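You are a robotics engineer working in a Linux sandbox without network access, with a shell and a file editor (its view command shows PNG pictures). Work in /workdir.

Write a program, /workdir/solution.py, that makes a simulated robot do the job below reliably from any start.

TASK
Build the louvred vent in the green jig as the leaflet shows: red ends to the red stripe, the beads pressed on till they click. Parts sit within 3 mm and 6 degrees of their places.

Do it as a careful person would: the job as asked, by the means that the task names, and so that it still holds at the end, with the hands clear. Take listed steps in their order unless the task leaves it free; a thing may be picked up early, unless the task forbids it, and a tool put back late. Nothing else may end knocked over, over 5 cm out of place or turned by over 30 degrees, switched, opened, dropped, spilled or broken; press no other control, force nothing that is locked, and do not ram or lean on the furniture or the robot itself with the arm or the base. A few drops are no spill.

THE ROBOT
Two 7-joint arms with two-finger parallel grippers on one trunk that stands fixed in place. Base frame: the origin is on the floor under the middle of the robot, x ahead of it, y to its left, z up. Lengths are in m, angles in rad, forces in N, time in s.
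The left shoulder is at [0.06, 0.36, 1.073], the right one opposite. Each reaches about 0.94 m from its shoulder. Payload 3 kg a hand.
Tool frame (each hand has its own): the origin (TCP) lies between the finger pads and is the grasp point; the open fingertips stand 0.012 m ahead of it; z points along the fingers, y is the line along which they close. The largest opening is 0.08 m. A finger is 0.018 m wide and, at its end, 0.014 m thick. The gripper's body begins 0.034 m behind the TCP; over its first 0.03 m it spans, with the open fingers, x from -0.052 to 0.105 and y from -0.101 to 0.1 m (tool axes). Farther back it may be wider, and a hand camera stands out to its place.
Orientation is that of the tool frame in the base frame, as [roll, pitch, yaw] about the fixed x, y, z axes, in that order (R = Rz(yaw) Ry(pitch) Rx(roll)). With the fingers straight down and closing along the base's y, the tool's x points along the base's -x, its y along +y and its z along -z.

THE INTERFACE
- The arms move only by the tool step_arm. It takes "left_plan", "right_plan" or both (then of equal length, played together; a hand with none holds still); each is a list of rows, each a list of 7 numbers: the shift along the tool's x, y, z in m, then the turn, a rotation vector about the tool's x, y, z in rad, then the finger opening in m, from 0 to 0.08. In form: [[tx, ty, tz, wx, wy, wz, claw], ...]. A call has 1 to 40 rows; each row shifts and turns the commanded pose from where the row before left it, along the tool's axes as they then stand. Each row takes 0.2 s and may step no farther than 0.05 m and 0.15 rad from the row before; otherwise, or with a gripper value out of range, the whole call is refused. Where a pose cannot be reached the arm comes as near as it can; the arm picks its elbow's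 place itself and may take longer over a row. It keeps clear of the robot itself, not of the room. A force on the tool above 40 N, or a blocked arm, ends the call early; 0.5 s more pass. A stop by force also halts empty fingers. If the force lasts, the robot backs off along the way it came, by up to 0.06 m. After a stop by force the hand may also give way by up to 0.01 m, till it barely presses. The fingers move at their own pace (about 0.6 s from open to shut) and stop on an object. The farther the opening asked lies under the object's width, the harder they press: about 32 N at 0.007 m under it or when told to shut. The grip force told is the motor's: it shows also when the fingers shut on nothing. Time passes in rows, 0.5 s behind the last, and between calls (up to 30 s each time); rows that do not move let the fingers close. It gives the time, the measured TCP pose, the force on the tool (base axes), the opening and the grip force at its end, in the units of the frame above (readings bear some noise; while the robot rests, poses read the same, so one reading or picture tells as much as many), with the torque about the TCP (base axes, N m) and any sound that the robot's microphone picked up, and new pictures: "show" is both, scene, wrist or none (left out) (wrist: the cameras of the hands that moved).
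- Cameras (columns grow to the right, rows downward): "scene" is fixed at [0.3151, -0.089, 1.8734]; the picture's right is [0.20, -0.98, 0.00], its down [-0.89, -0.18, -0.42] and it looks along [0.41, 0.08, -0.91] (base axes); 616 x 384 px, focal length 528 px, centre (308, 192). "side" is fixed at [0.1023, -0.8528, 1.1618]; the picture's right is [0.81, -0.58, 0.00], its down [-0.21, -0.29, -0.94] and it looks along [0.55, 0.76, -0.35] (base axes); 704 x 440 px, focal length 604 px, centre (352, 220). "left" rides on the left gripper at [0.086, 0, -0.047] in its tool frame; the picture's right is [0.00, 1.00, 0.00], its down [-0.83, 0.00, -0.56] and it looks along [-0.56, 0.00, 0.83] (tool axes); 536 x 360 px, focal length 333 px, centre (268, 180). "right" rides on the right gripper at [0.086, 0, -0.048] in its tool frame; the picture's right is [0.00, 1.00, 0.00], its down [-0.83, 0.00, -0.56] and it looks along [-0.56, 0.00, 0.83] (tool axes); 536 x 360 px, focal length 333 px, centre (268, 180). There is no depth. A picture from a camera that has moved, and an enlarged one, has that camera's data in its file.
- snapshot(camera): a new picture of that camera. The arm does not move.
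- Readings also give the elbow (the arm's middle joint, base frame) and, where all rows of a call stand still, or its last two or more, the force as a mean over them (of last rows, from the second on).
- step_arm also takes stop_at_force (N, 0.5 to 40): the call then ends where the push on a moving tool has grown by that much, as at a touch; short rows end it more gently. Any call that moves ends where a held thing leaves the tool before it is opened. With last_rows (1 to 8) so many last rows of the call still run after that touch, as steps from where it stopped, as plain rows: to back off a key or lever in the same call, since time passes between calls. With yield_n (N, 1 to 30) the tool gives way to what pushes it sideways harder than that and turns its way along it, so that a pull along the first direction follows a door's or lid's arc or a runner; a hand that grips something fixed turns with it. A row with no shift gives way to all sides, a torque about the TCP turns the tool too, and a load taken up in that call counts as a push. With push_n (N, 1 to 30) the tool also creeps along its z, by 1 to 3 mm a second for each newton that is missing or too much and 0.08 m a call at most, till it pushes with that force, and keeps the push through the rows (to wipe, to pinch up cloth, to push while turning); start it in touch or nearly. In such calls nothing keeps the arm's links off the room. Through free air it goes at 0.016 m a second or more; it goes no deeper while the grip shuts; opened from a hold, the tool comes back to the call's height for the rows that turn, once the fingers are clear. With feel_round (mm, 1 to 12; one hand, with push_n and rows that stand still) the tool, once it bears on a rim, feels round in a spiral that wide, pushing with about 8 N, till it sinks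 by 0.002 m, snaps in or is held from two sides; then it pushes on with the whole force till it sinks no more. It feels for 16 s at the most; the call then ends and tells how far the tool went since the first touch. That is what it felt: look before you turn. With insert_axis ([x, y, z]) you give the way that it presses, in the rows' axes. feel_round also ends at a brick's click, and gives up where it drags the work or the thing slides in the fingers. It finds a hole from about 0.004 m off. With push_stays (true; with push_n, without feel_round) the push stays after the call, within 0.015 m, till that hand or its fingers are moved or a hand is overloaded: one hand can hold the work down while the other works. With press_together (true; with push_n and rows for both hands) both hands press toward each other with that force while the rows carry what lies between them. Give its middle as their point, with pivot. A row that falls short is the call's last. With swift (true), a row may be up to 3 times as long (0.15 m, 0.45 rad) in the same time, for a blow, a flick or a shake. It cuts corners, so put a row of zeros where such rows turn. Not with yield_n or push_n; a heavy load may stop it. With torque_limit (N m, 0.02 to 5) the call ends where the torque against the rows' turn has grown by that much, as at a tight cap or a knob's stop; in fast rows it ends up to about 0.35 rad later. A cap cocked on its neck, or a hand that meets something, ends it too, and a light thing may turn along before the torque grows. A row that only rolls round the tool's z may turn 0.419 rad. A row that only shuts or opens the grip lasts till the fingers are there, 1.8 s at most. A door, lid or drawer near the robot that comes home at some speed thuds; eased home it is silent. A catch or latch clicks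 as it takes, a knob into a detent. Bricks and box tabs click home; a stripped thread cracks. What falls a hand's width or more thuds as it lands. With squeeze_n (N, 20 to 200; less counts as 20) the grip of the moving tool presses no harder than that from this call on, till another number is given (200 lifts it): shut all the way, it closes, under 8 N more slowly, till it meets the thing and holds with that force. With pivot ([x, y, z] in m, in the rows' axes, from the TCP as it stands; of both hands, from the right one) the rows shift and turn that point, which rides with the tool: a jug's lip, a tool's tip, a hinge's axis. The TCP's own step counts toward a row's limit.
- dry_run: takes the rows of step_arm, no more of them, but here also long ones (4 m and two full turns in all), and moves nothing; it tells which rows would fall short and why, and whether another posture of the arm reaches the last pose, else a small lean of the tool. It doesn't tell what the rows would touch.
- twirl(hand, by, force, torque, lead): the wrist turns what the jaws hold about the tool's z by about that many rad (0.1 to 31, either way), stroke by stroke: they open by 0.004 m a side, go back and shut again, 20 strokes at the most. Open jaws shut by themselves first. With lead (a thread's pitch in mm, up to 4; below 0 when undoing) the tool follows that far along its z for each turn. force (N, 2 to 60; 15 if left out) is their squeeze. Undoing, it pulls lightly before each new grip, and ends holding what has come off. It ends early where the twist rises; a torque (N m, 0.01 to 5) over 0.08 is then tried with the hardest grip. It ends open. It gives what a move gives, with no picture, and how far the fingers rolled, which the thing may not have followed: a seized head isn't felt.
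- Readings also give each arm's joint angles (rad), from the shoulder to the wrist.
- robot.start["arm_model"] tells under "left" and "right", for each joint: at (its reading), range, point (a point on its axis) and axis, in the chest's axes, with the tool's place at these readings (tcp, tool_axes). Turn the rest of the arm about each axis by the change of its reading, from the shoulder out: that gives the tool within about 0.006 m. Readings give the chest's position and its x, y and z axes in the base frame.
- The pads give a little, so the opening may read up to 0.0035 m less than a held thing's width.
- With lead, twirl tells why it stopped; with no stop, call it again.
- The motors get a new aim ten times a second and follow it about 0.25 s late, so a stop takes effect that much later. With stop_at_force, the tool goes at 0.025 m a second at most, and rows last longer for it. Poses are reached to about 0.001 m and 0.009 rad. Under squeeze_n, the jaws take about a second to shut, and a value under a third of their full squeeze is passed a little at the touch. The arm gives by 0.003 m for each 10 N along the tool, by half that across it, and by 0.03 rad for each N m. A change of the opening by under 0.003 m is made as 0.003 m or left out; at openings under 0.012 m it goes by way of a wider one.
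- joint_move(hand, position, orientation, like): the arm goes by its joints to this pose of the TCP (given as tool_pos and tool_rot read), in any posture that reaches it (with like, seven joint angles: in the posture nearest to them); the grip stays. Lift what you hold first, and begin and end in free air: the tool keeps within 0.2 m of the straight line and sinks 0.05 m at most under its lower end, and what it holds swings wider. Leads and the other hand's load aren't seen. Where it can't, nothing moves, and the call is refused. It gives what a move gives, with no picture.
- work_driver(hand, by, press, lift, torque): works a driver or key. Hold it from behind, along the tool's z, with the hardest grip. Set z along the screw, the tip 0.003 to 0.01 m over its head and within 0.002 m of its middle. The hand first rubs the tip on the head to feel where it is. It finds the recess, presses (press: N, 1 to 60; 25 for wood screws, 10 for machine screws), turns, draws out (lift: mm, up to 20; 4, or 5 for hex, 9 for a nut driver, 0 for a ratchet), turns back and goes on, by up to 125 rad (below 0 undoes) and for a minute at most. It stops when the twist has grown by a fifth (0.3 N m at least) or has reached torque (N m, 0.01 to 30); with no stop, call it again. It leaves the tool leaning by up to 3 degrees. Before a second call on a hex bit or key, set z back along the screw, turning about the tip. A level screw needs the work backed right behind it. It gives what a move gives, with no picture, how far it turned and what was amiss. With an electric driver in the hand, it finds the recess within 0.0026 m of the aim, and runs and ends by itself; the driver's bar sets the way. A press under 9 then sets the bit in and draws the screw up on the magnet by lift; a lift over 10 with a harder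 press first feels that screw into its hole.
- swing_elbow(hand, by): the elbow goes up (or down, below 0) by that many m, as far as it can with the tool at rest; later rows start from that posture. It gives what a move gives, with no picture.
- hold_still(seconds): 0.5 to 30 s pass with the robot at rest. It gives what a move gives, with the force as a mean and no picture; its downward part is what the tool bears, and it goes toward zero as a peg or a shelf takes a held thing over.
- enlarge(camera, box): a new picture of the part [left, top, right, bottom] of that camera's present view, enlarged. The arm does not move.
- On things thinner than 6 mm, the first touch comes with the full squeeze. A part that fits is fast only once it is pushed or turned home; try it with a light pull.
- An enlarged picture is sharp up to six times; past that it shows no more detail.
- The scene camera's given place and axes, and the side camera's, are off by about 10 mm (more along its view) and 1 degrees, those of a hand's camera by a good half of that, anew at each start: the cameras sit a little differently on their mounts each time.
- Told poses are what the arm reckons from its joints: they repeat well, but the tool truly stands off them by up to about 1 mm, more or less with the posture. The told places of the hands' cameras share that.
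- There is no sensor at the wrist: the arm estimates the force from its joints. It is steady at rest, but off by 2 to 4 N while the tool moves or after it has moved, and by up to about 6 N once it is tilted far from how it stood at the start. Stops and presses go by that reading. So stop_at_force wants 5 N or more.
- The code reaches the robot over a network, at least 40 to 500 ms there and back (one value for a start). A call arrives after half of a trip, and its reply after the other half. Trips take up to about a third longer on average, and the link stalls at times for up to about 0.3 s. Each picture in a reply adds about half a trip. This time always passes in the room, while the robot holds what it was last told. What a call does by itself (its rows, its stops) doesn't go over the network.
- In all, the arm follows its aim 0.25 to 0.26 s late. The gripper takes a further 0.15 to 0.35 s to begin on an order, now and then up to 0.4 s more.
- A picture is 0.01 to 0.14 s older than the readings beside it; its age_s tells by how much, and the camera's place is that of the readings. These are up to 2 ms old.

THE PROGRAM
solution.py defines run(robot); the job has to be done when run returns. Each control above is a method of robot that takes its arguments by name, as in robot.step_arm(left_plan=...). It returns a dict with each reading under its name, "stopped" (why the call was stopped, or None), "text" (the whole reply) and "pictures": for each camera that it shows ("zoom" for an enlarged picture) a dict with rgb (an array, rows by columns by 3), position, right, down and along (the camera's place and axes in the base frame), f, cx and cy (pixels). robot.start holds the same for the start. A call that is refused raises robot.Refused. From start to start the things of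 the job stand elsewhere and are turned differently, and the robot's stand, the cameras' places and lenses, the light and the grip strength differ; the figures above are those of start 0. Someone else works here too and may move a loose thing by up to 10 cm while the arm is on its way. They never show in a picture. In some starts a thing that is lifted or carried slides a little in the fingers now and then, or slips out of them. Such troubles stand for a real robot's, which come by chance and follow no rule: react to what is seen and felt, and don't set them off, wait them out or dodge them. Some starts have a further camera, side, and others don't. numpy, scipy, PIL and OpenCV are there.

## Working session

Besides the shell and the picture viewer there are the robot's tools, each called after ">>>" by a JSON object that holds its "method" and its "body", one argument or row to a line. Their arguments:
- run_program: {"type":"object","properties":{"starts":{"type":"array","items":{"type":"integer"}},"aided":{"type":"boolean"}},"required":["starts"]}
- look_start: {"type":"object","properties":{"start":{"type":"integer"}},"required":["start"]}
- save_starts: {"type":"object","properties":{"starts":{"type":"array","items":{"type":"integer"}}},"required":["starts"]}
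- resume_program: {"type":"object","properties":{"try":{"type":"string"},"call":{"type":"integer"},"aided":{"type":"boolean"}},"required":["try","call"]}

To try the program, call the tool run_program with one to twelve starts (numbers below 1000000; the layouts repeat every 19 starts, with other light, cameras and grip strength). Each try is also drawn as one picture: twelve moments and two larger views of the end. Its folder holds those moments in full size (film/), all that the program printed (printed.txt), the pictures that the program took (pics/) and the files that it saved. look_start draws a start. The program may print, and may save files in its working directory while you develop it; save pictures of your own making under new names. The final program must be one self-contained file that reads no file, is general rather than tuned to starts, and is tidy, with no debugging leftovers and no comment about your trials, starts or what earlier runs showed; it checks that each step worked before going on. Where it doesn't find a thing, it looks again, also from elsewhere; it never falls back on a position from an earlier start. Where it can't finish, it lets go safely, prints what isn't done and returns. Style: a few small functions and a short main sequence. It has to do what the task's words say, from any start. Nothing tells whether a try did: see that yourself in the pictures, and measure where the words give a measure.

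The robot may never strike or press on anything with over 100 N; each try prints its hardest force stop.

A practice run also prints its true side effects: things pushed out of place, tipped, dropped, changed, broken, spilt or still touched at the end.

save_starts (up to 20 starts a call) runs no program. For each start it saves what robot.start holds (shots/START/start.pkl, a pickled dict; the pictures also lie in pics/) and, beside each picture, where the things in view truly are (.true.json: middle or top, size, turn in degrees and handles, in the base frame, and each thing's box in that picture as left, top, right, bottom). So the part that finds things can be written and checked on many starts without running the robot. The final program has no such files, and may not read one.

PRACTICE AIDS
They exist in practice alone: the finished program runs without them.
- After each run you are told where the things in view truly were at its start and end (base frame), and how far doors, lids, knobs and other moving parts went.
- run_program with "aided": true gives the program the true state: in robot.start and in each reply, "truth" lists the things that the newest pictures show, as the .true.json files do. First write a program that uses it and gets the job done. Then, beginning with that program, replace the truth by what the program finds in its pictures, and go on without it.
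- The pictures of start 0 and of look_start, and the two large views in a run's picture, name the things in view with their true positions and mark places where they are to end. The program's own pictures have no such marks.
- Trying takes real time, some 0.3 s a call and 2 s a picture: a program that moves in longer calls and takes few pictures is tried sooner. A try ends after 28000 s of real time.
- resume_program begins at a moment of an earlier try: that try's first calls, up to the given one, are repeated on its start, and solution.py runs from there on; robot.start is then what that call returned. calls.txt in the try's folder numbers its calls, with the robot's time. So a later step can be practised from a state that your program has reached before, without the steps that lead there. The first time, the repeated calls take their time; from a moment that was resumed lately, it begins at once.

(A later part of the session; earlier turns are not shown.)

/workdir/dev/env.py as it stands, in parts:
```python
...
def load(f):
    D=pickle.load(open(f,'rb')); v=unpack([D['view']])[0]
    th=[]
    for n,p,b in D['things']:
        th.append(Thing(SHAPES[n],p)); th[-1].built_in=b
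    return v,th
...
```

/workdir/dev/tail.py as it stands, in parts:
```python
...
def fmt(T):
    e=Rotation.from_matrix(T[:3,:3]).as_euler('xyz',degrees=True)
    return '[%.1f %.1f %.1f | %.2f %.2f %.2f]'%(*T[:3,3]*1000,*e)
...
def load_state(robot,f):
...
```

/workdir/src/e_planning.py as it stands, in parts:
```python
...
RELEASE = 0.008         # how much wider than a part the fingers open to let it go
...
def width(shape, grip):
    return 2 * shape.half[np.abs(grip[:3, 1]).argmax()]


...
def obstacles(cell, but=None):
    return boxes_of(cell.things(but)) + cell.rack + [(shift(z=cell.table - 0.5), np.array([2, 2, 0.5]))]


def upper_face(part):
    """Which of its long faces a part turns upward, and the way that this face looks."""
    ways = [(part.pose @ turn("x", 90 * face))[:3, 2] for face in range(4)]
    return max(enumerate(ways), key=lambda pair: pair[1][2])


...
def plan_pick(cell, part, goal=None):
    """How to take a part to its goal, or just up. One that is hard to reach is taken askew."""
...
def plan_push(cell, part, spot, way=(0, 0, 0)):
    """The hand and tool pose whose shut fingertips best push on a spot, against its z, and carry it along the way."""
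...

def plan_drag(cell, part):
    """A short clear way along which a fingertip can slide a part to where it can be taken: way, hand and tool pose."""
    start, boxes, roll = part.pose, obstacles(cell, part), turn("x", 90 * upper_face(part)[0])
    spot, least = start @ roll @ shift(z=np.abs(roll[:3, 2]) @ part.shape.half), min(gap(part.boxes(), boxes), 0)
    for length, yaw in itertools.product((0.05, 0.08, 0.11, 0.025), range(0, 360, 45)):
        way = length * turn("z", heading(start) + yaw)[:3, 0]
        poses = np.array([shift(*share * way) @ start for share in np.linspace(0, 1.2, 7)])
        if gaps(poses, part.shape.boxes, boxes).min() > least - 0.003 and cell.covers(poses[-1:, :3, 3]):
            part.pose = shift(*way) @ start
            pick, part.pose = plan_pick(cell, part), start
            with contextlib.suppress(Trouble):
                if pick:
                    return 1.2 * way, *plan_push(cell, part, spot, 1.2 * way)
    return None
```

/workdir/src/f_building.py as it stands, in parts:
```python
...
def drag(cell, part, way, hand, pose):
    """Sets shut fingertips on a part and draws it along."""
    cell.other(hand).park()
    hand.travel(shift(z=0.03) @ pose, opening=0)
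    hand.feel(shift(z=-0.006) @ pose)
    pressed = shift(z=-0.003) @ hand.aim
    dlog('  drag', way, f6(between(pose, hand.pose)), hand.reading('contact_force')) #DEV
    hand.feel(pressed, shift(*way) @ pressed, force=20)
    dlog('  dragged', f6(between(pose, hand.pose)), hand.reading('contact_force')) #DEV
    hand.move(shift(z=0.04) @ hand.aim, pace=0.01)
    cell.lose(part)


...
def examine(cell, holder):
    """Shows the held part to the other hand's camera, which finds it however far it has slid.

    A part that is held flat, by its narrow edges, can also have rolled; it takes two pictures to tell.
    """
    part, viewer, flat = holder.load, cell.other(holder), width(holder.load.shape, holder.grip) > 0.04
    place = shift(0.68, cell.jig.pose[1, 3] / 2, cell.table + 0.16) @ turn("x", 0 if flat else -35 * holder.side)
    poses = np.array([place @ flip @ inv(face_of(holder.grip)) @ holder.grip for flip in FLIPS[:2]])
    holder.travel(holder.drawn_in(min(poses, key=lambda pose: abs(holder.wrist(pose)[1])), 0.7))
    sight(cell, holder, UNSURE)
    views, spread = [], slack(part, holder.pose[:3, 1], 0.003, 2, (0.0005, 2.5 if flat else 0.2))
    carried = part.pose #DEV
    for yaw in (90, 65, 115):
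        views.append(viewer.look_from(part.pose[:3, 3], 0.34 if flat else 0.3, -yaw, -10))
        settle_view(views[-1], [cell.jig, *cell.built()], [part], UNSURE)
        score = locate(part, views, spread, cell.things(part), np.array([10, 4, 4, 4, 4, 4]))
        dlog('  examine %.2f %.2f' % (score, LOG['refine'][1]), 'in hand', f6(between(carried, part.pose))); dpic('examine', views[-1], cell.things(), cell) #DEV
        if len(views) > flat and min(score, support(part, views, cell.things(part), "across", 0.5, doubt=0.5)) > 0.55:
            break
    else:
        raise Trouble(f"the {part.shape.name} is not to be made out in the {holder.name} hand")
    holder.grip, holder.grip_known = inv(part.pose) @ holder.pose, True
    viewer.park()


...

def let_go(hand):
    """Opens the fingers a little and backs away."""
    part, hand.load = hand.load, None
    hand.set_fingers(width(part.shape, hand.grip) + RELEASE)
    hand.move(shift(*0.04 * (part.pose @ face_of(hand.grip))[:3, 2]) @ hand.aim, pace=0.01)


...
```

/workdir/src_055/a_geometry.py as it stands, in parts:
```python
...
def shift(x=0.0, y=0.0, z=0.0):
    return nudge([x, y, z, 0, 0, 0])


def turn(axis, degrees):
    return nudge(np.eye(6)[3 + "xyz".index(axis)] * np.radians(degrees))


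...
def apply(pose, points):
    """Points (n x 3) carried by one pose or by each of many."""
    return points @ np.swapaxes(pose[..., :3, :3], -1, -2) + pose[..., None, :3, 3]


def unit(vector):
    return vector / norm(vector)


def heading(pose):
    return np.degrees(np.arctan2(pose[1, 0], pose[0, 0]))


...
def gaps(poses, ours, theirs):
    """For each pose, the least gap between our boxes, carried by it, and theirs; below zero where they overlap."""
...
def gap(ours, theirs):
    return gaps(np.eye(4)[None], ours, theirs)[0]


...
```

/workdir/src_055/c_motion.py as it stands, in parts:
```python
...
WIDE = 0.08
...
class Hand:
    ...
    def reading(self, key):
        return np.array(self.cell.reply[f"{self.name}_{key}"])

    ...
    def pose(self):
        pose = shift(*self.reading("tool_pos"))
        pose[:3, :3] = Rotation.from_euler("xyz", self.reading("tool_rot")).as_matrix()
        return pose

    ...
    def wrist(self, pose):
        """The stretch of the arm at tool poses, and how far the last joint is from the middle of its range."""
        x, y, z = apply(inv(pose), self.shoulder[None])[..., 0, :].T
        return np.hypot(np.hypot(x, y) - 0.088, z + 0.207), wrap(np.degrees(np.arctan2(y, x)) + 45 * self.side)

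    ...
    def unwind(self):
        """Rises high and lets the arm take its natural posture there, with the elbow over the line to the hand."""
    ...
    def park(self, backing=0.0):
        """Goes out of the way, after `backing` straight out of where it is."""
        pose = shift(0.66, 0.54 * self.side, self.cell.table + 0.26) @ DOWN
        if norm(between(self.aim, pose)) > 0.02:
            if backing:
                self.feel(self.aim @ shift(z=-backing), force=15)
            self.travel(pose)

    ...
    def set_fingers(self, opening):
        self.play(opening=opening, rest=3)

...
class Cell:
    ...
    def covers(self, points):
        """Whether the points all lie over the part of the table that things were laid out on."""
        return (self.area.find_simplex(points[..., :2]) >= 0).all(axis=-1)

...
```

```bash
cd /workdir; ls runs | tail -15; grep -n -i 'drag\|TROUBLE' runs/056_100/printed.txt | head -50; echo ----; grep -n -i 'drag\|TROUBLE\|put down' runs/056_99/printed.txt | head -50; cat lg.sh; cat dev/m_drop.py; cat dev/tail.py
```

```text
054_start87
054_start88
054_start89
054_start90
055_start86
056_start100
056_start91
056_start92
056_start93
056_start94
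056_start95
056_start96
056_start97
056_start98
056_start99
----
#!/bin/bash
# usage: lg.sh run from to
awk -v a=$2 -v b=$3 '{ if (match($0,/^\[[0-9]+\]/)) n=substr($0,2,RLENGTH-2)+0; if (n>=a && n<=b) print }' /workdir/runs/$1/log.txt | sed "s/out of reach, approached as far as the arm can/OOR/; s/ (1 is at the shoulder)//; s/'stops so far[^']*', //" | cut -c1-220
DROP={'n':None}
_call=Cell.call
def _dcall(self,control,**a):
    if control=='step_arm' and DROP['n'] is not None and 'stop_at_force' not in a and sum(bool(h.load) for h in self.hands)==1:
        for h in self.hands:
            rows=a.get(h.name+'_plan')
            if h.load and rows and rows[0][6]==0:
                if DROP['n']<len(rows):
                    n=DROP['n']; DROP['n']=None
                    a[h.name+'_plan']=rows[:n]+[r[:6]+[min(0.08,width(h.load.shape,h.grip)+0.012)] for r in (rows[n:]+[[0]*7]*5)[:5]]
                    a[h.name+'_plan']=a[h.name+'_plan'][:40]
                    try: return _call(self,control,**a)
                    finally: dlog('DROP',h.name,fmt(h.pose)); h.opening=float(h.reading('finger_gap'))
                DROP['n']-=len(rows)
    return _call(self,control,**a)
Cell.call=_dcall
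def run(robot):
    import os,json,traceback
    cfg=json.load(open('/workdir/dev/cfg.json'))
    rng=np.random.default_rng(int(robot.start['pictures']['scene']['rgb'].sum())+cfg.get('seed',0))
    try:
        if cfg.get('state'): cell,k0=load_state(robot,'/workdir/runs/'+cfg['state'])
        else:
            cell,k0=Cell(robot),0
            find_jig(cell)
            for hand in cell.hands: calibrate(cell,hand)
            take_stock(cell); dlog('jig',fmt(cell.jig.pose))
        if cfg.get('restock'): clear_hands(cell); take_stock(cell)
        for k in range(k0,cfg.get('until',12)):
            save_state(cell,k)
            DROP['n']=int(rng.integers(0,5) if rng.random()<cfg.get('early',0.6) else rng.integers(7,40)) if rng.random()<cfg['p'][STEPS[k][0] is SLAT] else None
            persist(cell,build_in,*STEPS[k])
        save_state(cell,k+1)
    except Exception as e:
        dlog('TROUBLE',traceback.format_exc()); print('FAILED',e)
    DROP['n']=None
    clear_hands(cell)
    dlog('END t=%.0f'%cell.reply['time_s']); print('built',len(cell.built()),'t=%.0f'%cell.reply['time_s'])

# ======== dev
import pickle, time, sys
DEBUG=False
np.set_printoptions(precision=4,suppress=True,linewidth=200)
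_vi=View.__init__
def _vinit(self,picture,camera,blockers):
    _vi(self,picture,camera,blockers); self.rgb=picture['rgb']; self.picture=picture
View.__init__=_vinit
def overlay(view,things,others=(),scale=2):
    im=cv2.resize(view.rgb,None,fx=scale,fy=scale,interpolation=cv2.INTER_CUBIC)
    boxes=[b for t in {*things,*others} for b in t.boxes()]+view.blockers
    for t in things:
        idx,n,f,w=seen_edges(view,t,boxes,3)
        px=view.project(apply(t.pose,t.shape.pieces[idx].reshape(-1,3)).reshape(-1,2,3))
        for p,ff,ww in zip(px,f,w):
            a=p[0]*0.75+p[1]*0.25;b=p[0]*0.25+p[1]*0.75
            c=(0,255,255) if abs(ff)<1.0 and ww>0.2 else (255,0,255) if ww>0.2 else (60,60,255)
            cv2.line(im,tuple((((a+.5)*scale-.5)*16).astype(int).tolist()),tuple((((b+.5)*scale-.5)*16).astype(int).tolist()),c,1,cv2.LINE_AA,4)
    return im
def pack(v): return dict(picture=v.picture,mount=v.camera.mount,hue=v.camera.table_hue,blockers=v.blockers,offset=v.offset,told=v.told,cam=id(v.camera))
def unpack(ds):
    cams={};out=[]
    for d in ds:
        c=cams.setdefault(d['cam'],Camera()); c.mount=d['mount'];c.table_hue=d['hue']
        v=View(d['picture'],c,d['blockers']); v.offset=d['offset']; v.told=d.get('told',v.told); out.append(v)
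    return out
def fmt(T):
    e=Rotation.from_matrix(T[:3,:3]).as_euler('xyz',degrees=True)
    return '[%.1f %.1f %.1f | %.2f %.2f %.2f]'%(*T[:3,3]*1000,*e)
def f6(v): return '[%.2f %.2f %.2f | %.2f %.2f %.2f]'%(*v[:3]*1000,*np.degrees(v[3:]))
def against_truth(parts,s):
    import glob,json
    seen={}
    for f in glob.glob(f'/workdir/shots/{s%19}/pics/*.true.json'):
        for t in json.load(open(f))['things']: seen[(t['name'],tuple(t['centre']))]=t
    o=[]
    for p in parts:
        t=min(seen.values(),key=lambda t:norm(p.pose[:2,3]-t['centre'][:2]))
        d=1000*norm(p.pose[:2,3]-t['centre'][:2]); e=wrap(heading(p.pose)-t['yaw']-90*(p.shape in(RAIL,SLAT)))
        if 'stile' not in p.shape.name: e=wrap(2*e)/2
        if d>4 or abs(e)>1.5 or p.shape.name not in t['name']: o.append('BAD %s/%s d%.0f e%.0f'%(p.shape.name,t['name'],d,e))
    return len(parts),o
LOG={'n':0,'pic':0,'t':0}
def dlog(*a):
    with open('log.txt','a') as f: print('[%d]'%LOG['n'],*a,file=f)
_refine=refine
def refine(*a):
    LOG['refine']=r=_refine(*a); return r
def gs(G): return '%d/%d/%s/%.0f'%(round(G[0,3]*1000),round(np.degrees(np.arcsin(-G[0,2]))),'+' if G[0,0]>0 else '-',G[2,3]*1000)
def dpic(name,view,things,cell):
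    LOG['pic']+=1
    cv2.imwrite('d%03d_%s.jpg'%(LOG['pic'],name),overlay(view,things,cell.things(),2)[...,::-1])
    pickle.dump(dict(view=pack(view),things=[(t.shape.name,t.pose,t.built_in) for t in cell.things()]),open('d%03d_%s.pkl'%(LOG['pic'],name),'wb'))
def log_call(cell,control,args):
    LOG['n']+=1; r=cell.reply
    t=r['text']
    if r['stopped'] or 'out of reach' in t or 'heard' in t: dlog('   !',[l.replace('out of reach, approached as far as the arm can','OOR').replace(' (1 is at the shoulder)','').replace("the force on the tool changed by as much as was asked; the commanded pose now lies on the row's line, as far along as the tool got",'touch')[:260] for l in t.split('\n') if not l.startswith(('left_','right_','chest','time_s','left joints allow','right joints allow','stops so far'))])
_cp=Cell.picture
def _picture(self,*a,**k):
    LOG['n']+=1
    return _cp(self,*a,**k)
Cell.picture=_picture
SHAPES={s.name:s for s in (JIG,NEAR_STILE,FAR_STILE,RAIL,SLAT,BEAD)}
def save_state(cell,k):
    pickle.dump(dict(k=k,n=LOG['n'],table=cell.table,jig=cell.jig.pose,parts=[(p.shape.name,p.pose,p.built_in) for p in cell.parts],
        rack=cell.rack,area=cell.area,clicks=cell.clicks,hands=[(h.camera.mount,h.camera.table_hue,h.aim,h.opening) for h in cell.hands],start={k:v for k,v in cell.robot.start.items()}),open('state%02d.pkl'%k,'wb'))
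    dlog('== step',k,'t=%.0f'%cell.reply['time_s'])
def load_state(robot,f):
    D=pickle.load(open(f,'rb')); now=robot.start
    class R:
        start=D['start']
        def __getattr__(s,n): return getattr(robot,n)
    cell=Cell(R()); cell.table=D['table']; cell.jig=Thing(JIG,D['jig']); LOG['n']=D['n']; cell.area=D.get('area'); cell.clicks=D.get('clicks',0); cell.rack=D.get('rack',[])
    if 'left_tool_pos' in now: cell.reply=now
    for n,p,b in D['parts']:
        cell.parts.append(Thing(SHAPES[n],p)); cell.parts[-1].built_in=b
    for h,(m,hue,aim,o) in zip(cell.hands,D['hands']): h.camera.mount,h.camera.table_hue,h.aim,h.opening=m,hue,aim,o
    return cell,D['k']

def dstock(cell,views):
    LOG['known']=list(cell.parts)
    if cell.lost:
        LOG['pic']+=1; LOG['stock']=LOG['pic']
        pickle.dump(dict(views=[pack(v) for v in views],table=cell.table,jig=cell.jig.pose,rack=cell.rack,area=cell.area,parts=[(p.shape.name,p.pose,p.built_in) for p in cell.parts],lost=[(p.shape.name,p.pose) for p in cell.lost]),open('d%03d_stock.pkl'%LOG['pic'],'wb'))
def tile(cell,views,new):
    P=(new or cell.lost)[0].pose[None,:3,3].copy(); P[0,2]=min(P[0,2],0.78)
    v=min(views,key=lambda v:norm(v.project(P)[0]-v.size/2)+2000*v.depth(P)[0]*v.pose[2,2]**-2); c=v.project(P)[0]
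    return cv2.getRectSubPix(overlay(v,new,cell.things(),2),(480,400),tuple(map(float,2*c)))
def dfound(cell,views):
    new=[p for p in cell.parts if p not in LOG['known']]
    if not cell.lost: return dlog('parts',len(cell.parts))
    dlog('parts',len(cell.parts),'pic',LOG['stock'],'lost',[(p.shape.name,fmt(p.pose)) for p in cell.lost],'new',[(p.shape.name,fmt(p.pose),'%.2f'%merit(p,views,cell.things(p))) for p in new])
    cv2.imwrite('d%03d_stock.jpg'%LOG['stock'],tile(cell,views,new)[...,::-1])grep: runs/056_100/printed.txt: No such file or directory
grep: runs/056_99/printed.txt: No such file or directory
```

```bash
cd /workdir; grep -n -i 'drag\|TROUBLE\|DROP' runs/056_start100/log.txt | cut -c1-250 | head -50; echo ----; grep -n -i 'drag\|TROUBLE\|put down\|DROP' runs/056_start99/log.txt | cut -c1-250| head -50; echo; grep -h -i 'drag' runs/05[456]*/log.txt | cut -c1-200 | head -40
```

```text
17:[82] DROP right [620.7 -1.2 831.9 | 179.97 0.00 -89.73]
18:[82] TROUBLE the near stile slipped out of the right hand
46:[185] DROP left [613.2 22.7 910.2 | -174.41 25.78 134.59]
47:[185] TROUBLE the end rail slipped out of the left hand
103:[368] DROP left [604.9 165.2 897.3 | 178.30 5.79 141.41]
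104:[368] TROUBLE the slat slipped out of the left hand
107:[398]   drag [-0.06   -0.0002  0.    ] [0.86 0.39 -4.91 | -0.01 0.08 -0.07] [ 0.5 -0.7 -0.8]
108:[399]   dragged [0.86 -58.61 -4.91 | -0.18 -0.03 -0.12] [ 1.4 -2.5  2.3]
109:[400] TROUBLE the slat had to be slid free
168:[589] DROP right [562.1 -86.3 855.3 | 179.68 -0.23 -89.90]
169:[589] TROUBLE the bead slipped out of the right hand
172:[622]   drag [-0.0003  0.096   0.    ] [0.03 -0.77 -1.33 | -0.02 0.11 -0.02] [ 0.6 -0.3  0.4]
174:[623]   dragged [-58.11 34.53 -1.03 | 0.21 -0.00 -0.02] [0.2 1.8 2.5]
175:[624] TROUBLE the bead had to be slid free
178:[656]   drag [-0.0002  0.096   0.    ] [-0.59 -0.68 -1.13 | 0.09 -0.29 0.09] [-0.1  1.2  0.4]
180:[657]   dragged [-45.09 26.63 -1.03 | 0.09 -0.52 -0.08] [0.3 2.3 4.8]
181:[659] TROUBLE the bead had to be slid free
184:[692]   drag [ 0.0003 -0.096   0.    ] [-0.47 0.50 -0.93 | -0.09 0.11 0.01] [-0.7 -2.  -0.7]
185:[693]   dragged [-66.87 -66.18 -0.53 | -0.38 -0.29 -0.28] [0.8 4.3 9.6]
186:[695] TROUBLE the bead had to be slid free
189:[728]   drag [-0.0001  0.096   0.    ] [-0.52 -1.48 -1.23 | 0.03 0.29 -0.19] [ 0.3  0.  -0.3]
190:[729]   dragged [-84.30 47.01 -0.93 | 0.38 -0.11 0.15] [-2.3 -6.  11.5]
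191:[730] TROUBLE the bead had to be slid free
194:[762]   drag [ 0.0003 -0.096   0.    ] [-0.33 1.26 -0.93 | -0.09 -0.11 0.01] [ 1.  -0.7  0.2]
195:[763]   dragged [-66.87 -65.84 -0.43 | -0.44 -0.40 -0.39] [-0.2  4.7  8. ]
196:[765] TROUBLE the bead had to be slid free
199:[796]   drag [-0.0001  0.096   0.    ] [0.18 -0.08 -1.13 | 0.32 -0.00 -0.02] [0.7 0.9 1.4]
200:[797]   dragged [-83.84 48.78 -0.83 | 0.49 -0.29 0.21] [-0.1 -1.2  6.6]
201:[798] TROUBLE the bead had to be slid free
204:[831]   drag [-0.0001  0.06    0.    ] [-0.61 -0.15 -1.33 | 0.09 0.00 0.08] [ 2.2 -0.3 -0.8]
205:[832]   dragged [-57.33 15.77 -1.03 | 0.61 -0.17 0.14] [ 1.4 -2.8  7.9]
206:[833] TROUBLE the bead had to be slid free
207:[833] TROUBLE Traceback (most recent call last):
212:    raise Trouble("the same step went wrong again and again")
213:<run_path>.Trouble: the same step went wrong again and again
----
6:[56] DROP right [722.8 -420.0 837.1 | -179.91 -19.88 177.39]
7:[56] TROUBLE the far stile slipped out of the right hand
50:[187] DROP left [619.4 48.1 895.0 | -179.28 4.41 101.81]
51:[187] TROUBLE the end rail slipped out of the left hand
69:[311] DROP left [688.0 -53.7 859.4 | 147.82 8.71 174.41]
70:[311] TROUBLE the slat slipped out of the left hand
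73:[351]   drag [-0.06    0.0001  0.    ] [2.21 1.05 -3.19 | 0.02 0.23 0.18] [ 0.7 -0.5 -1.3]
74:[352]   dragged [15.91 57.39 1.80 | 0.25 0.17 0.18] [1.3 0.4 3.6]
75:[353] TROUBLE the slat had to be slid free
79:[394] TROUBLE the left hand falls short
80:[397]   put down [639.3 366.2 745.1 | 0.00 0.00 90.00]
82:[398] TROUBLE the left hand was stopped in row 20 (left hand): the arm was blocked; the commanded pose is now the measured one
83:[401]   put down [639.3 366.2 745.1 | 0.00 0.00 90.00]
104:[485] DROP right [649.6 -85.8 880.7 | 165.99 15.58 -133.90]
105:[485] TROUBLE the slat slipped out of the right hand
120:[556] DROP right [654.3 56.1 858.7 | 164.21 9.68 177.50]
121:[556] TROUBLE the slat slipped out of the right hand
128:[642] TROUBLE the left hand was stopped in row 18 (left hand): the arm was blocked; the commanded pose is now the measured one
129:[645]   put down [789.3 -473.8 745.1 | 0.00 0.00 135.00]
132:[652] TROUBLE the right hand was stopped in row 8 (left hand): the arm was blocked; the commanded pose is now the measured one
134:[657] TROUBLE the right hand was stopped in row 21 (left hand): the arm was blocked; the commanded pose is now the measured one
163:[745] DROP right [638.4 129.7 839.4 | -179.79 0.11 -179.51]
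164:[745] TROUBLE the slat slipped out of the right hand
168:[784] TROUBLE the right hand falls short
172:[807] TROUBLE the slat is no longer where it was
176:[849] TROUBLE the right hand falls short
177:[852]   put down [669.3 -443.8 745.1 | 0.00 0.00 150.00]
194:[957] TROUBLE no slat is in sight and in reach
198:[1031] TROUBLE no slat is in sight and in reach
202:[1103] TROUBLE no slat is in sight and in reach
206:[1176] TROUBLE no slat is in sight and in reach
210:[1248] TROUBLE no slat is in sight and in reach
214:[1321] TROUBLE no slat is in sight and in reach
218:[1394] TROUBLE no slat is in sight and in reach
222:[1468] TROUBLE no slat is in sight and in reach
223:[1468] TROUBLE Traceback (most recent call last):
228:    raise Trouble("the same step went wrong again and again")
229:<run_path>.Trouble: the same step went wrong again and again

[346]   drag [-0.036 -0.     0.   ] [-0.31 0.08 -3.71 | 0.16 0.09 -0.24] [-1.1 -0.1  1.6]
[347]   dragged [0.18 -35.12 -3.80 | -0.01 0.09 -0.18] [2.5 1.6 1.9]
[370]   drag [-0.036  0.     0.   ] [-0.64 0.55 -3.78 | -0.07 -0.03 0.10] [1.3 2.2 2.5]
[371]   dragged [-0.62 -34.65 -3.68 | -0.19 -0.03 0.10] [3.3 2.6 4.5]
[440]   drag [-0.036 -0.     0.   ] [-0.94 -0.09 -3.86 | -0.11 -0.14 -0.12] [0.9 0.3 1.1]
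[441]   dragged [0.23 -34.59 -3.56 | -0.23 -0.14 -0.12] [2.8 1.1 4.4]
[398]   drag [-0.06   -0.0002  0.    ] [0.86 0.39 -4.91 | -0.01 0.08 -0.07] [ 0.5 -0.7 -0.8]
[399]   dragged [0.86 -58.61 -4.91 | -0.18 -0.03 -0.12] [ 1.4 -2.5  2.3]
[622]   drag [-0.0003  0.096   0.    ] [0.03 -0.77 -1.33 | -0.02 0.11 -0.02] [ 0.6 -0.3  0.4]
[623]   dragged [-58.11 34.53 -1.03 | 0.21 -0.00 -0.02] [0.2 1.8 2.5]
[656]   drag [-0.0002  0.096   0.    ] [-0.59 -0.68 -1.13 | 0.09 -0.29 0.09] [-0.1  1.2  0.4]
[657]   dragged [-45.09 26.63 -1.03 | 0.09 -0.52 -0.08] [0.3 2.3 4.8]
[692]   drag [ 0.0003 -0.096   0.    ] [-0.47 0.50 -0.93 | -0.09 0.11 0.01] [-0.7 -2.  -0.7]
[693]   dragged [-66.87 -66.18 -0.53 | -0.38 -0.29 -0.28] [0.8 4.3 9.6]
[728]   drag [-0.0001  0.096   0.    ] [-0.52 -1.48 -1.23 | 0.03 0.29 -0.19] [ 0.3  0.  -0.3]
[729]   dragged [-84.30 47.01 -0.93 | 0.38 -0.11 0.15] [-2.3 -6.  11.5]
[762]   drag [ 0.0003 -0.096   0.    ] [-0.33 1.26 -0.93 | -0.09 -0.11 0.01] [ 1.  -0.7  0.2]
[763]   dragged [-66.87 -65.84 -0.43 | -0.44 -0.40 -0.39] [-0.2  4.7  8. ]
[796]   drag [-0.0001  0.096   0.    ] [0.18 -0.08 -1.13 | 0.32 -0.00 -0.02] [0.7 0.9 1.4]
[797]   dragged [-83.84 48.78 -0.83 | 0.49 -0.29 0.21] [-0.1 -1.2  6.6]
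[831]   drag [-0.0001  0.06    0.    ] [-0.61 -0.15 -1.33 | 0.09 0.00 0.08] [ 2.2 -0.3 -0.8]
[832]   dragged [-57.33 15.77 -1.03 | 0.61 -0.17 0.14] [ 1.4 -2.8  7.9]
[502]   drag [0.0597 0.0057 0.    ] [0.35 -0.32 5.31 | 0.21 -0.11 -0.03] [ 0.1 -1.3  2.3]
[503]   dragged [-0.77 -3.75 6.01 | 0.21 -0.11 -0.03] [-0.6 -0.5  3.7]
[351]   drag [-0.06    0.0001  0.    ] [2.21 1.05 -3.19 | 0.02 0.23 0.18] [ 0.7 -0.5 -1.3]
[352]   dragged [15.91 57.39 1.80 | 0.25 0.17 0.18] [1.3 0.4 3.6]
```

```bash
cd /workdir; ./lg.sh 056_start99 385 402; echo ...; ./lg.sh 056_start99 625 660; echo ...;  ./lg.sh 056_start99 780 890; ls runs/056_start99 | grep -v '^d[0-9]' | head -30; sed -n '392,402p;638,660p' runs/056_start99/calls.txt | cut -c1-200
```

```text
[394] TROUBLE the left hand falls short
[397]   put down [639.3 366.2 745.1 | 0.00 0.00 90.00]
[398]    ! ['the left forearm leant on something, up to 15 N', 'stopped in row 20 (left hand): the arm was blocked; the commanded pose is now the measured one']
[398] TROUBLE the left hand was stopped in row 20 (left hand): the arm was blocked; the commanded pose is now the measured one
[401]   put down [639.3 366.2 745.1 | 0.00 0.00 90.00]
...
[628] parts 12 pic 55 lost [('slat', '[694.4 61.2 837.4 | 15.54 -0.21 0.84]'), ('slat', '[655.6 161.3 751.1 | -0.29 0.15 -0.08]')] new [('slat', '[654.5 157.3 751.1 | 0.10 0.04 -0.29]', '0.69')]
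[628] pick right slat -75/20/-/28 skew 10 open 30
[630]   seen 0.85 [-0.61 -0.38 -0.13 | 0.06 0.01 0.46]
[641]   examine 0.96 1.00 in hand [1.51 -1.26 9.09 | -0.15 -4.90 0.46]
[642]    ! ['the left forearm leant on something, up to 36 N', 'hardest press of base, trunk or arm so far: 46 N', 'stopped in row 18 (left hand): the arm was blocked; the commanded pose is now the measured one']
[642] TROUBLE the left hand was stopped in row 18 (left hand): the arm was blocked; the commanded pose is now the measured one
[645]   put down [789.3 -473.8 745.1 | 0.00 0.00 135.00]
[647]    ! ['the left forearm leant on something, up to 6 N', 'hardest press of base, trunk or arm so far: 46 N', 'stopped in row 21 (right hand): touch']
[652]    ! ['the left forearm leant on something, up to 12 N', 'hardest press of base, trunk or arm so far: 46 N', 'stopped in row 8 (left hand): the arm was blocked; the commanded pose is now the measured one']
[652] TROUBLE the right hand was stopped in row 8 (left hand): the arm was blocked; the commanded pose is now the measured one
[657]    ! ['the left forearm leant on something, up to 44 N', 'hardest press of base, trunk or arm so far: 46 N', 'stopped in row 21 (left hand): the arm was blocked; the commanded pose is now the measured one']
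[657] TROUBLE the right hand was stopped in row 21 (left hand): the arm was blocked; the commanded pose is now the measured one
...
[784] TROUBLE the right hand falls short
[804] parts 12
[804] pick right slat 75/10/+/27 skew 30 open 30
[807]   seen 0.40 [0.85 -1.04 -0.38 | -0.15 0.46 0.06]
[807] TROUBLE the slat is no longer where it was
[836] parts 12 pic 72 lost [('slat', '[647.8 83.6 734.5 | -61.23 0.42 179.37]')] new [('slat', '[647.4 83.8 734.0 | -62.61 -0.00 -179.99]', '0.86')]
[836] pick right slat 75/10/+/27 skew 30 open 26
[839]   seen 0.73 [-0.42 -0.33 -0.93 | -0.12 -0.04 0.06]
[849] TROUBLE the right hand falls short
[852]   put down [669.3 -443.8 745.1 | 0.00 0.00 150.00]
[857]    ! ['heard: thud, thud', 'hardest press of base, trunk or arm so far: 46 N']
[882] parts 11 pic 74 lost [('slat', '[668.9 -443.6 745.1 | -0.00 0.00 149.79]')] new []
calls.txt
film
film.png
log.txt
pics
printed.txt
solution.py
state00.pkl
state01.pkl
state02.pkl
state03.pkl
state04.pkl
state05.pkl
state06.pkl
state07.pkl
state08.pkl
state09.pkl
392 919.4 s step_arm
393 920.6 s step_arm
394 921.7 s step_arm
395 923.5 s hold_still
396 925.2 s step_arm
397 928.6 s step_arm
398 933.5 s step_arm
399 935.3 s hold_still
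400 937.0 s step_arm
401 940.4 s step_arm
402 942.3 s step_arm
638 1508.2 s step_arm
639 1508.5 s snapshot
640 1513.4 s step_arm
641 1513.6 s snapshot
642 1518.7 s step_arm
643 1520.5 s hold_still
644 1521.5 s step_arm
645 1524.9 s step_arm
646 1531.2 s step_arm
647 1536.5 s step_arm
648 1538.2 s step_arm
649 1539.9 s step_arm
650 1541.1 s step_arm
651 1543.9 s step_arm
652 1546.2 s step_arm
653 1547.9 s hold_still
654 1548.9 s step_arm
655 1550.1 s step_arm
656 1553.0 s step_arm
657 1557.9 s step_arm
658 1559.7 s hold_still
659 1560.6 s step_arm
660 1561.8 s step_arm
```

View /workdir/runs/056_start99/film.png

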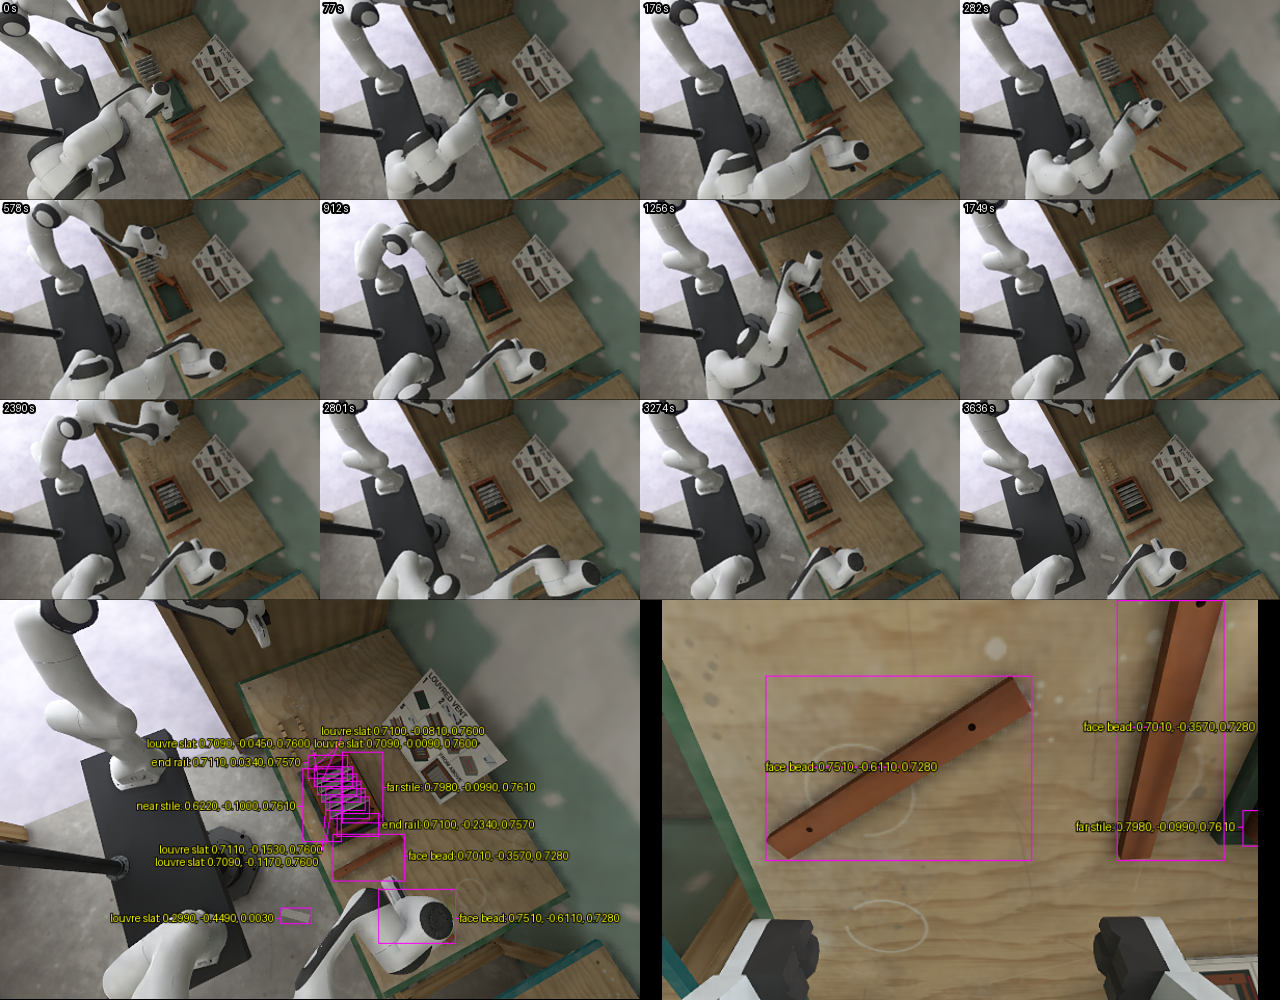

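```bash
cd /workdir; cat runs/056_start99/printed.txt | tail -30; grep -l 'leant on' runs/0[2-5]*/log.txt; grep -h 'leant on' runs/0[2-5]*/log.txt | cut -c1-150 | head -20; ls shots/4/pics
```

```text
Trouble: the far stile slipped out of the right hand.
Trouble: the end rail slipped out of the left hand.
Trouble: the slat slipped out of the left hand.
Trouble: the slat had to be slid free.
Trouble: the left hand falls short.
Trouble: the left hand was stopped in row 20 (left hand): the arm was blocked; the commanded pose is now the measured one.
Trouble: the slat slipped out of the right hand.
Trouble: the slat slipped out of the right hand.
Trouble: the left hand was stopped in row 18 (left hand): the arm was blocked; the commanded pose is now the measured one.
Trouble: the right hand was stopped in row 8 (left hand): the arm was blocked; the commanded pose is now the measured one.
Trouble: the right hand was stopped in row 21 (left hand): the arm was blocked; the commanded pose is now the measured one.
Trouble: the slat slipped out of the right hand.
Trouble: the right hand falls short.
Trouble: the slat is no longer where it was.
Trouble: the right hand falls short.
Trouble: no slat is in sight and in reach.
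Trouble: no slat is in sight and in reach.
Trouble: no slat is in sight and in reach.
Trouble: no slat is in sight and in reach.
Trouble: no slat is in sight and in reach.
Trouble: no slat is in sight and in reach.
Trouble: no slat is in sight and in reach.
Trouble: no slat is in sight and in reach.
FAILED the same step went wrong again and again
built 9 t=3636
runs/056_start99/log.txt
[398]    ! ['the left forearm leant on something, up to 15 N', 'stopped in row 20 (left hand): the arm was blocked; the commanded pose is now the meas
[403]    ! ['the left forearm leant on something, up to 46 N', 'hardest press of base, trunk or arm so far: 46 N', 'stopped in row 6 (left hand): the 
[642]    ! ['the left forearm leant on something, up to 36 N', 'hardest press of base, trunk or arm so far: 46 N', 'stopped in row 18 (left hand): the
[647]    ! ['the left forearm leant on something, up to 6 N', 'hardest press of base, trunk or arm so far: 46 N', 'stopped in row 21 (right hand): tou
[652]    ! ['the left forearm leant on something, up to 12 N', 'hardest press of base, trunk or arm so far: 46 N', 'stopped in row 8 (left hand): the 
[657]    ! ['the left forearm leant on something, up to 44 N', 'hardest press of base, trunk or arm so far: 46 N', 'stopped in row 21 (left hand): the
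000_left.json
000_left.png
000_left.true.json
000_right.json
000_right.png
000_right.true.json
000_scene.json
000_scene.png
000_scene.true.json
000_side.json
000_side.png
000_side.true.json
```

```bash
cd /workdir; python3 - <<'E'
import cv2,numpy as np,json
tiles=[]
for s in range(19):
    try:
        im=cv2.imread(f'shots/{s}/pics/000_scene.png'); d=json.load(open(f'shots/{s}/pics/000_scene.json'))
    except Exception as e:
        print(s,e); continue
    if s==0: print(d)
    g=lambda k: np.array(d[k])
    def pr(P):
        v=np.array(P)-g('position'); z=v@g('along'); return (int(d['cx']+d['f']*(v@g('right'))/z),int(d['cy']+d['f']*(v@g('down'))/z))
    for y,c in ((0.54,(0,0,255)),(0.64,(0,255,255)),(-0.54,(0,0,255)),(-0.64,(0,255,255))):
        cv2.line(im,pr([0.5,y,0.722]),pr([1.0,y,0.722]),c,1)
    im=cv2.resize(im,(400,250)); cv2.putText(im,str(s),(5,20),0,0.7,(255,255,0),2); tiles.append(im)
while len(tiles)%4: tiles.append(0*tiles[0])
cv2.imwrite('t_a.png',np.vstack([np.hstack(tiles[i:i+4]) for i in range(0,len(tiles),4)]))
E
```

```text
{'position': [0.3151, -0.089, 1.8734], 'right': [0.1967, -0.9805, 0.0], 'down': [-0.8905, -0.1786, -0.4184], 'along': [0.4103, 0.0823, -0.9082], 'f': 527.5, 'cx': 308.0, 'cy': 192.0, 'age_s': 0.027}
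```

View /workdir/t_a.png

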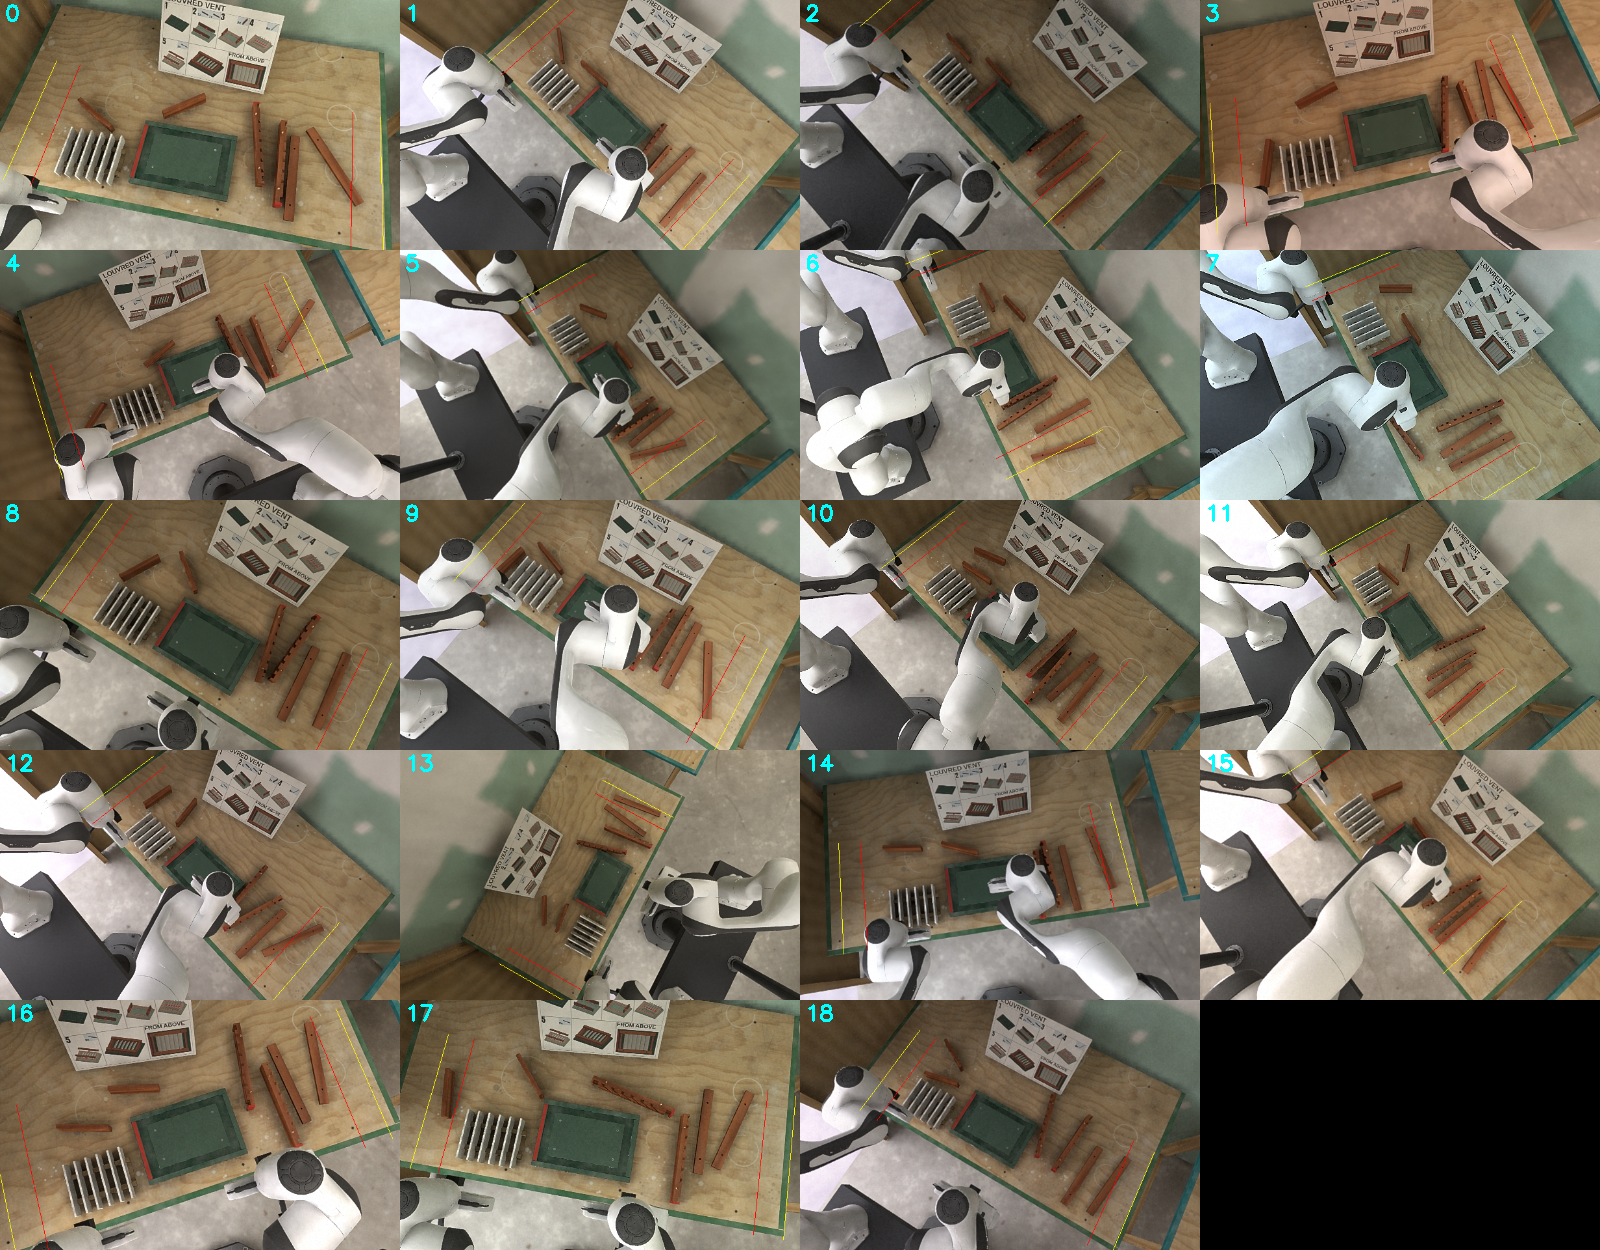

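```bash
cd /workdir; cat ed.py; python3 - <<'E'
import re
def sub(f,a,b):
    s=open(f).read(); assert s.count(a)==1,(f,a,s.count(a)); open(f,'w').write(s.replace(a,b))
C,E_,F='src/c_motion.py','src/e_planning.py','src/f_building.py'
sub(F,"abs(holder.wrist(pose)[1])), 0.7))","abs(holder.wrist(pose)[1])), 0.7), within=0.05)")
sub(F,'''def let_go(hand):
    """Opens the fingers a little and backs away."""
    part, hand.load = hand.load, None
    hand.set_fingers(width(part.shape, hand.grip) + RELEASE)''','''def let_go(hand, margin):
    """Opens the fingers by a margin and backs away."""
    part, hand.load = hand.load, None
    hand.set_fingers(min(width(part.shape, hand.grip) + margin, WIDE))''')
sub(F,'''    let_go(hand)
    part.pose = pose''','''    let_go(hand, 0.04)
    part.pose = pose''')
sub(F,'''    let_go(hand)
    return True''','''    let_go(hand, RELEASE)
    return True''')
s=open(E_).read(); i=s.index('def plan_drag')
s=s[:i]+'''def plan_drag(cell, part):
    """A short clear way along which fingertips can slide a part to where it can be taken: way, hand and tool pose.

    Along its length the part is pushed at its end, where there is room for that; else it is drawn by its top.
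    """
    start, boxes, roll = part.pose, obstacles(cell, part), turn("x", 90 * upper_face(part)[0])
    top, least = start @ roll @ shift(z=np.abs(roll[:3, 2]) @ part.shape.half), min(gap(part.boxes(), boxes), 0)
    for length, yaw in itertools.product((0.05, 0.08, 0.11, 0.025), (0, 180, 45, 90, 135, 225, 270, 315)):
        ahead = turn("z", heading(start) + yaw)[:3, 0]
        poses = np.array([shift(*share * length * ahead) @ start for share in np.linspace(0, 1.2, 7)])
        if gaps(poses, part.shape.boxes, boxes).min() < least - 0.003 or not cell.covers(poses[-1:, :3, 3]):
            continue
        part.pose = shift(*length * ahead) @ start
        pick, part.pose = plan_pick(cell, part), start
        behind = shift(*start[:2, 3] - (part.shape.half[0] + 0.022) * ahead[:2], cell.table + 0.012)
        for spot, run_up in [(behind, 0.01), (top, 0)][yaw % 180 > 0:] if pick else ():
            way = (1.2 * length + run_up) * ahead
            with contextlib.suppress(Trouble):
                return way, *plan_push(cell, part, spot, way)
    return None
'''
open(E_,'w').write(s)
sub(F,'"""Sets shut fingertips on a part and draws it along."""','"""Sets shut fingertips on a part, or behind it, and slides it along."""')
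E
cat > dev/m_post.py <<'E'
def run(robot):
    cell,k0=load_state(robot,'/workdir/runs/056_start99/state04.pkl')
    def show(t):
        for h in cell.hands:
            e=h.reading('elbow')-h.shoulder; w=apply(h.pose,np.array([[0,0,-0.207]]))[0]-h.shoulder
            print(t,h.name,fmt(h.pose),h.reading('joint angles'),'elbow',h.reading('elbow'),'aside %.3f'%(np.cross(unit(w*(1,1,0)),e)[2]*h.side))
    for h in cell.hands: h.aim=h.pose; h.opening=0 if h.reading('finger_gap')<0.02 else WIDE
    show('start')
    cell.left.unwind(); show('unwound')
    cell.left.park(); show('parked')
E
./build.sh dev/m_post.py; cat t19.py
```

```text
def sub(f,a,b,n=1):
    f='/workdir/'+f
    s=open(f).read(); assert s.count(a)>=1,(f,a); open(f,'w').write(s.replace(a,b,n))
def between(f,a,b,new):
    f='/workdir/'+f
    s=open(f).read(); i=s.index(a); j=s.index(b,i+1) if b else len(s); open(f,'w').write(s[:i]+new+s[j:])
A,B,C,D,E,F,G=['src/'+n for n in ('a_geometry.py','b_vision.py','c_motion.py','d_finding.py','e_planning.py','f_building.py','g_main.py')]
exec(open('dev/off.py').read())
for run,n in stocks(sys.argv[1]):
    cell,views=stock_cell(run,n); new=find_all(cell,views)
    k=len(cell.built()); goal=goal_of(cell,*STEPS[k])
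    for p in new:
        for alone in (0,1):
            if alone: cell.parts=[q for q in cell.parts if q is p or q.built_in or q.shape is not p.shape]
            t=time.time(); pk=plan_pick(cell,p,goal) or plan_pick(cell,p)
            print(run,n,fmt(p.pose),pk and (pk.hand.name,gs(pk.grip),'skew %.0f open %.0f'%(pk.skew,pk.opening*1000),pk.up.round(2),fmt(p.pose@pk.pose)),'%.0fs'%(time.time()-t))
            if pk: break
        if not pk: t=time.time(); r=plan_drag(cell,p); print('drag',r and (r[0],r[1].name,fmt(r[2])),'%.0fs'%(time.time()-t))
```

>>> {"method": "resume_program", "body": {
  "try": "056_start99",
  "call": 397
}}

```text
start 99: the program ran to its end; ended at 940 s after 5 calls; force stops 0; side effects: wj slat1 is still touched; picture: runs/057_start99/film.png
truly, at the start (base frame, m): near stile middle [0.772, -0.287, 0.751], turned 4.0 degrees; far stile middle [0.711, -0.42, 0.751], turned -3.0 degrees; end rail middle [0.855, 0.039, 0.747], turned 19.0 degrees; end rail middle [0.686, 0.411, 0.747], turned -144.0 degrees; louvre slat middle [0.655, 0.305, 0.751], turned -90.0 degrees; louvre slat middle [0.655, 0.269, 0.751], turned -90.0 degrees; louvre slat middle [0.655, 0.233, 0.751], turned -90.0 degrees; louvre slat middle [0.655, 0.197, 0.751], turned -90.0 degrees; louvre slat middle [0.655, 0.161, 0.751], turned -90.0 degrees; louvre slat middle [0.655, 0.125, 0.751], turned -90.0 degrees; face bead middle [0.751, -0.611, 0.728], turned -56.0 degrees; face bead middle [0.701, -0.357, 0.728], turned -176.0 degrees
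truly, at the end (base frame, m): near stile middle [0.622, -0.101, 0.761], turned -90.0 degrees; far stile middle [0.798, -0.1, 0.761], turned -90.0 degrees; end rail middle [0.71, -0.234, 0.757], turned -90.0 degrees; end rail middle [0.711, 0.033, 0.757], turned -90.0 degrees; louvre slat middle [0.655, 0.539, 0.899], turned -90.0 degrees; louvre slat middle [0.655, 0.269, 0.751], turned -90.0 degrees; louvre slat middle [0.655, 0.233, 0.751], turned -90.0 degrees; louvre slat middle [0.655, 0.197, 0.751], turned -90.0 degrees; louvre slat middle [0.655, 0.161, 0.751], turned -90.0 degrees; louvre slat middle [0.646, 0.125, 0.751], turned -90.0 degrees; face bead middle [0.751, -0.611, 0.728], turned -56.0 degrees; face bead middle [0.701, -0.357, 0.728], turned -176.0 degrees
start left [565.6 -4.2 852.5 | 147.19 8.77 172.29] [ 0.202  0.791  0.691  1.679 -1.035  1.361  1.239] elbow [0.3131 0.254  1.2499] aside 0.106
start right [659.9 -540.8 981.0 | -179.91 0.11 179.97] [-1.148  0.529  0.972  1.85  -0.508  1.033  0.03 ] elbow [ 0.2041 -0.5138  1.3222] aside 0.106
unwound left [565.3 -4.1 1021.4 | 147.19 8.48 172.00] [ 0.99   0.419 -0.25   1.662 -0.454  1.339  0.82 ] elbow [0.1881 0.203  1.329 ] aside -0.019
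unwound right [659.9 -541.0 980.9 | -179.91 0.00 179.97] [-1.148  0.529  0.97   1.85  -0.508  1.033  0.03 ] elbow [ 0.2041 -0.5138  1.3222] aside 0.106
parked left [660.0 540.6 981.9 | -179.68 0.11 -179.98] [ 0.215  0.377 -0.557  1.866  0.244  0.967 -0.452] elbow [0.2461 0.3641 1.3412] aside -0.050
parked right [659.9 -541.4 980.8 | -179.91 0.11 179.97] [-1.148  0.529  0.97   1.85  -0.506  1.031  0.03 ] elbow [ 0.2041 -0.5138  1.3222] aside 0.106
```

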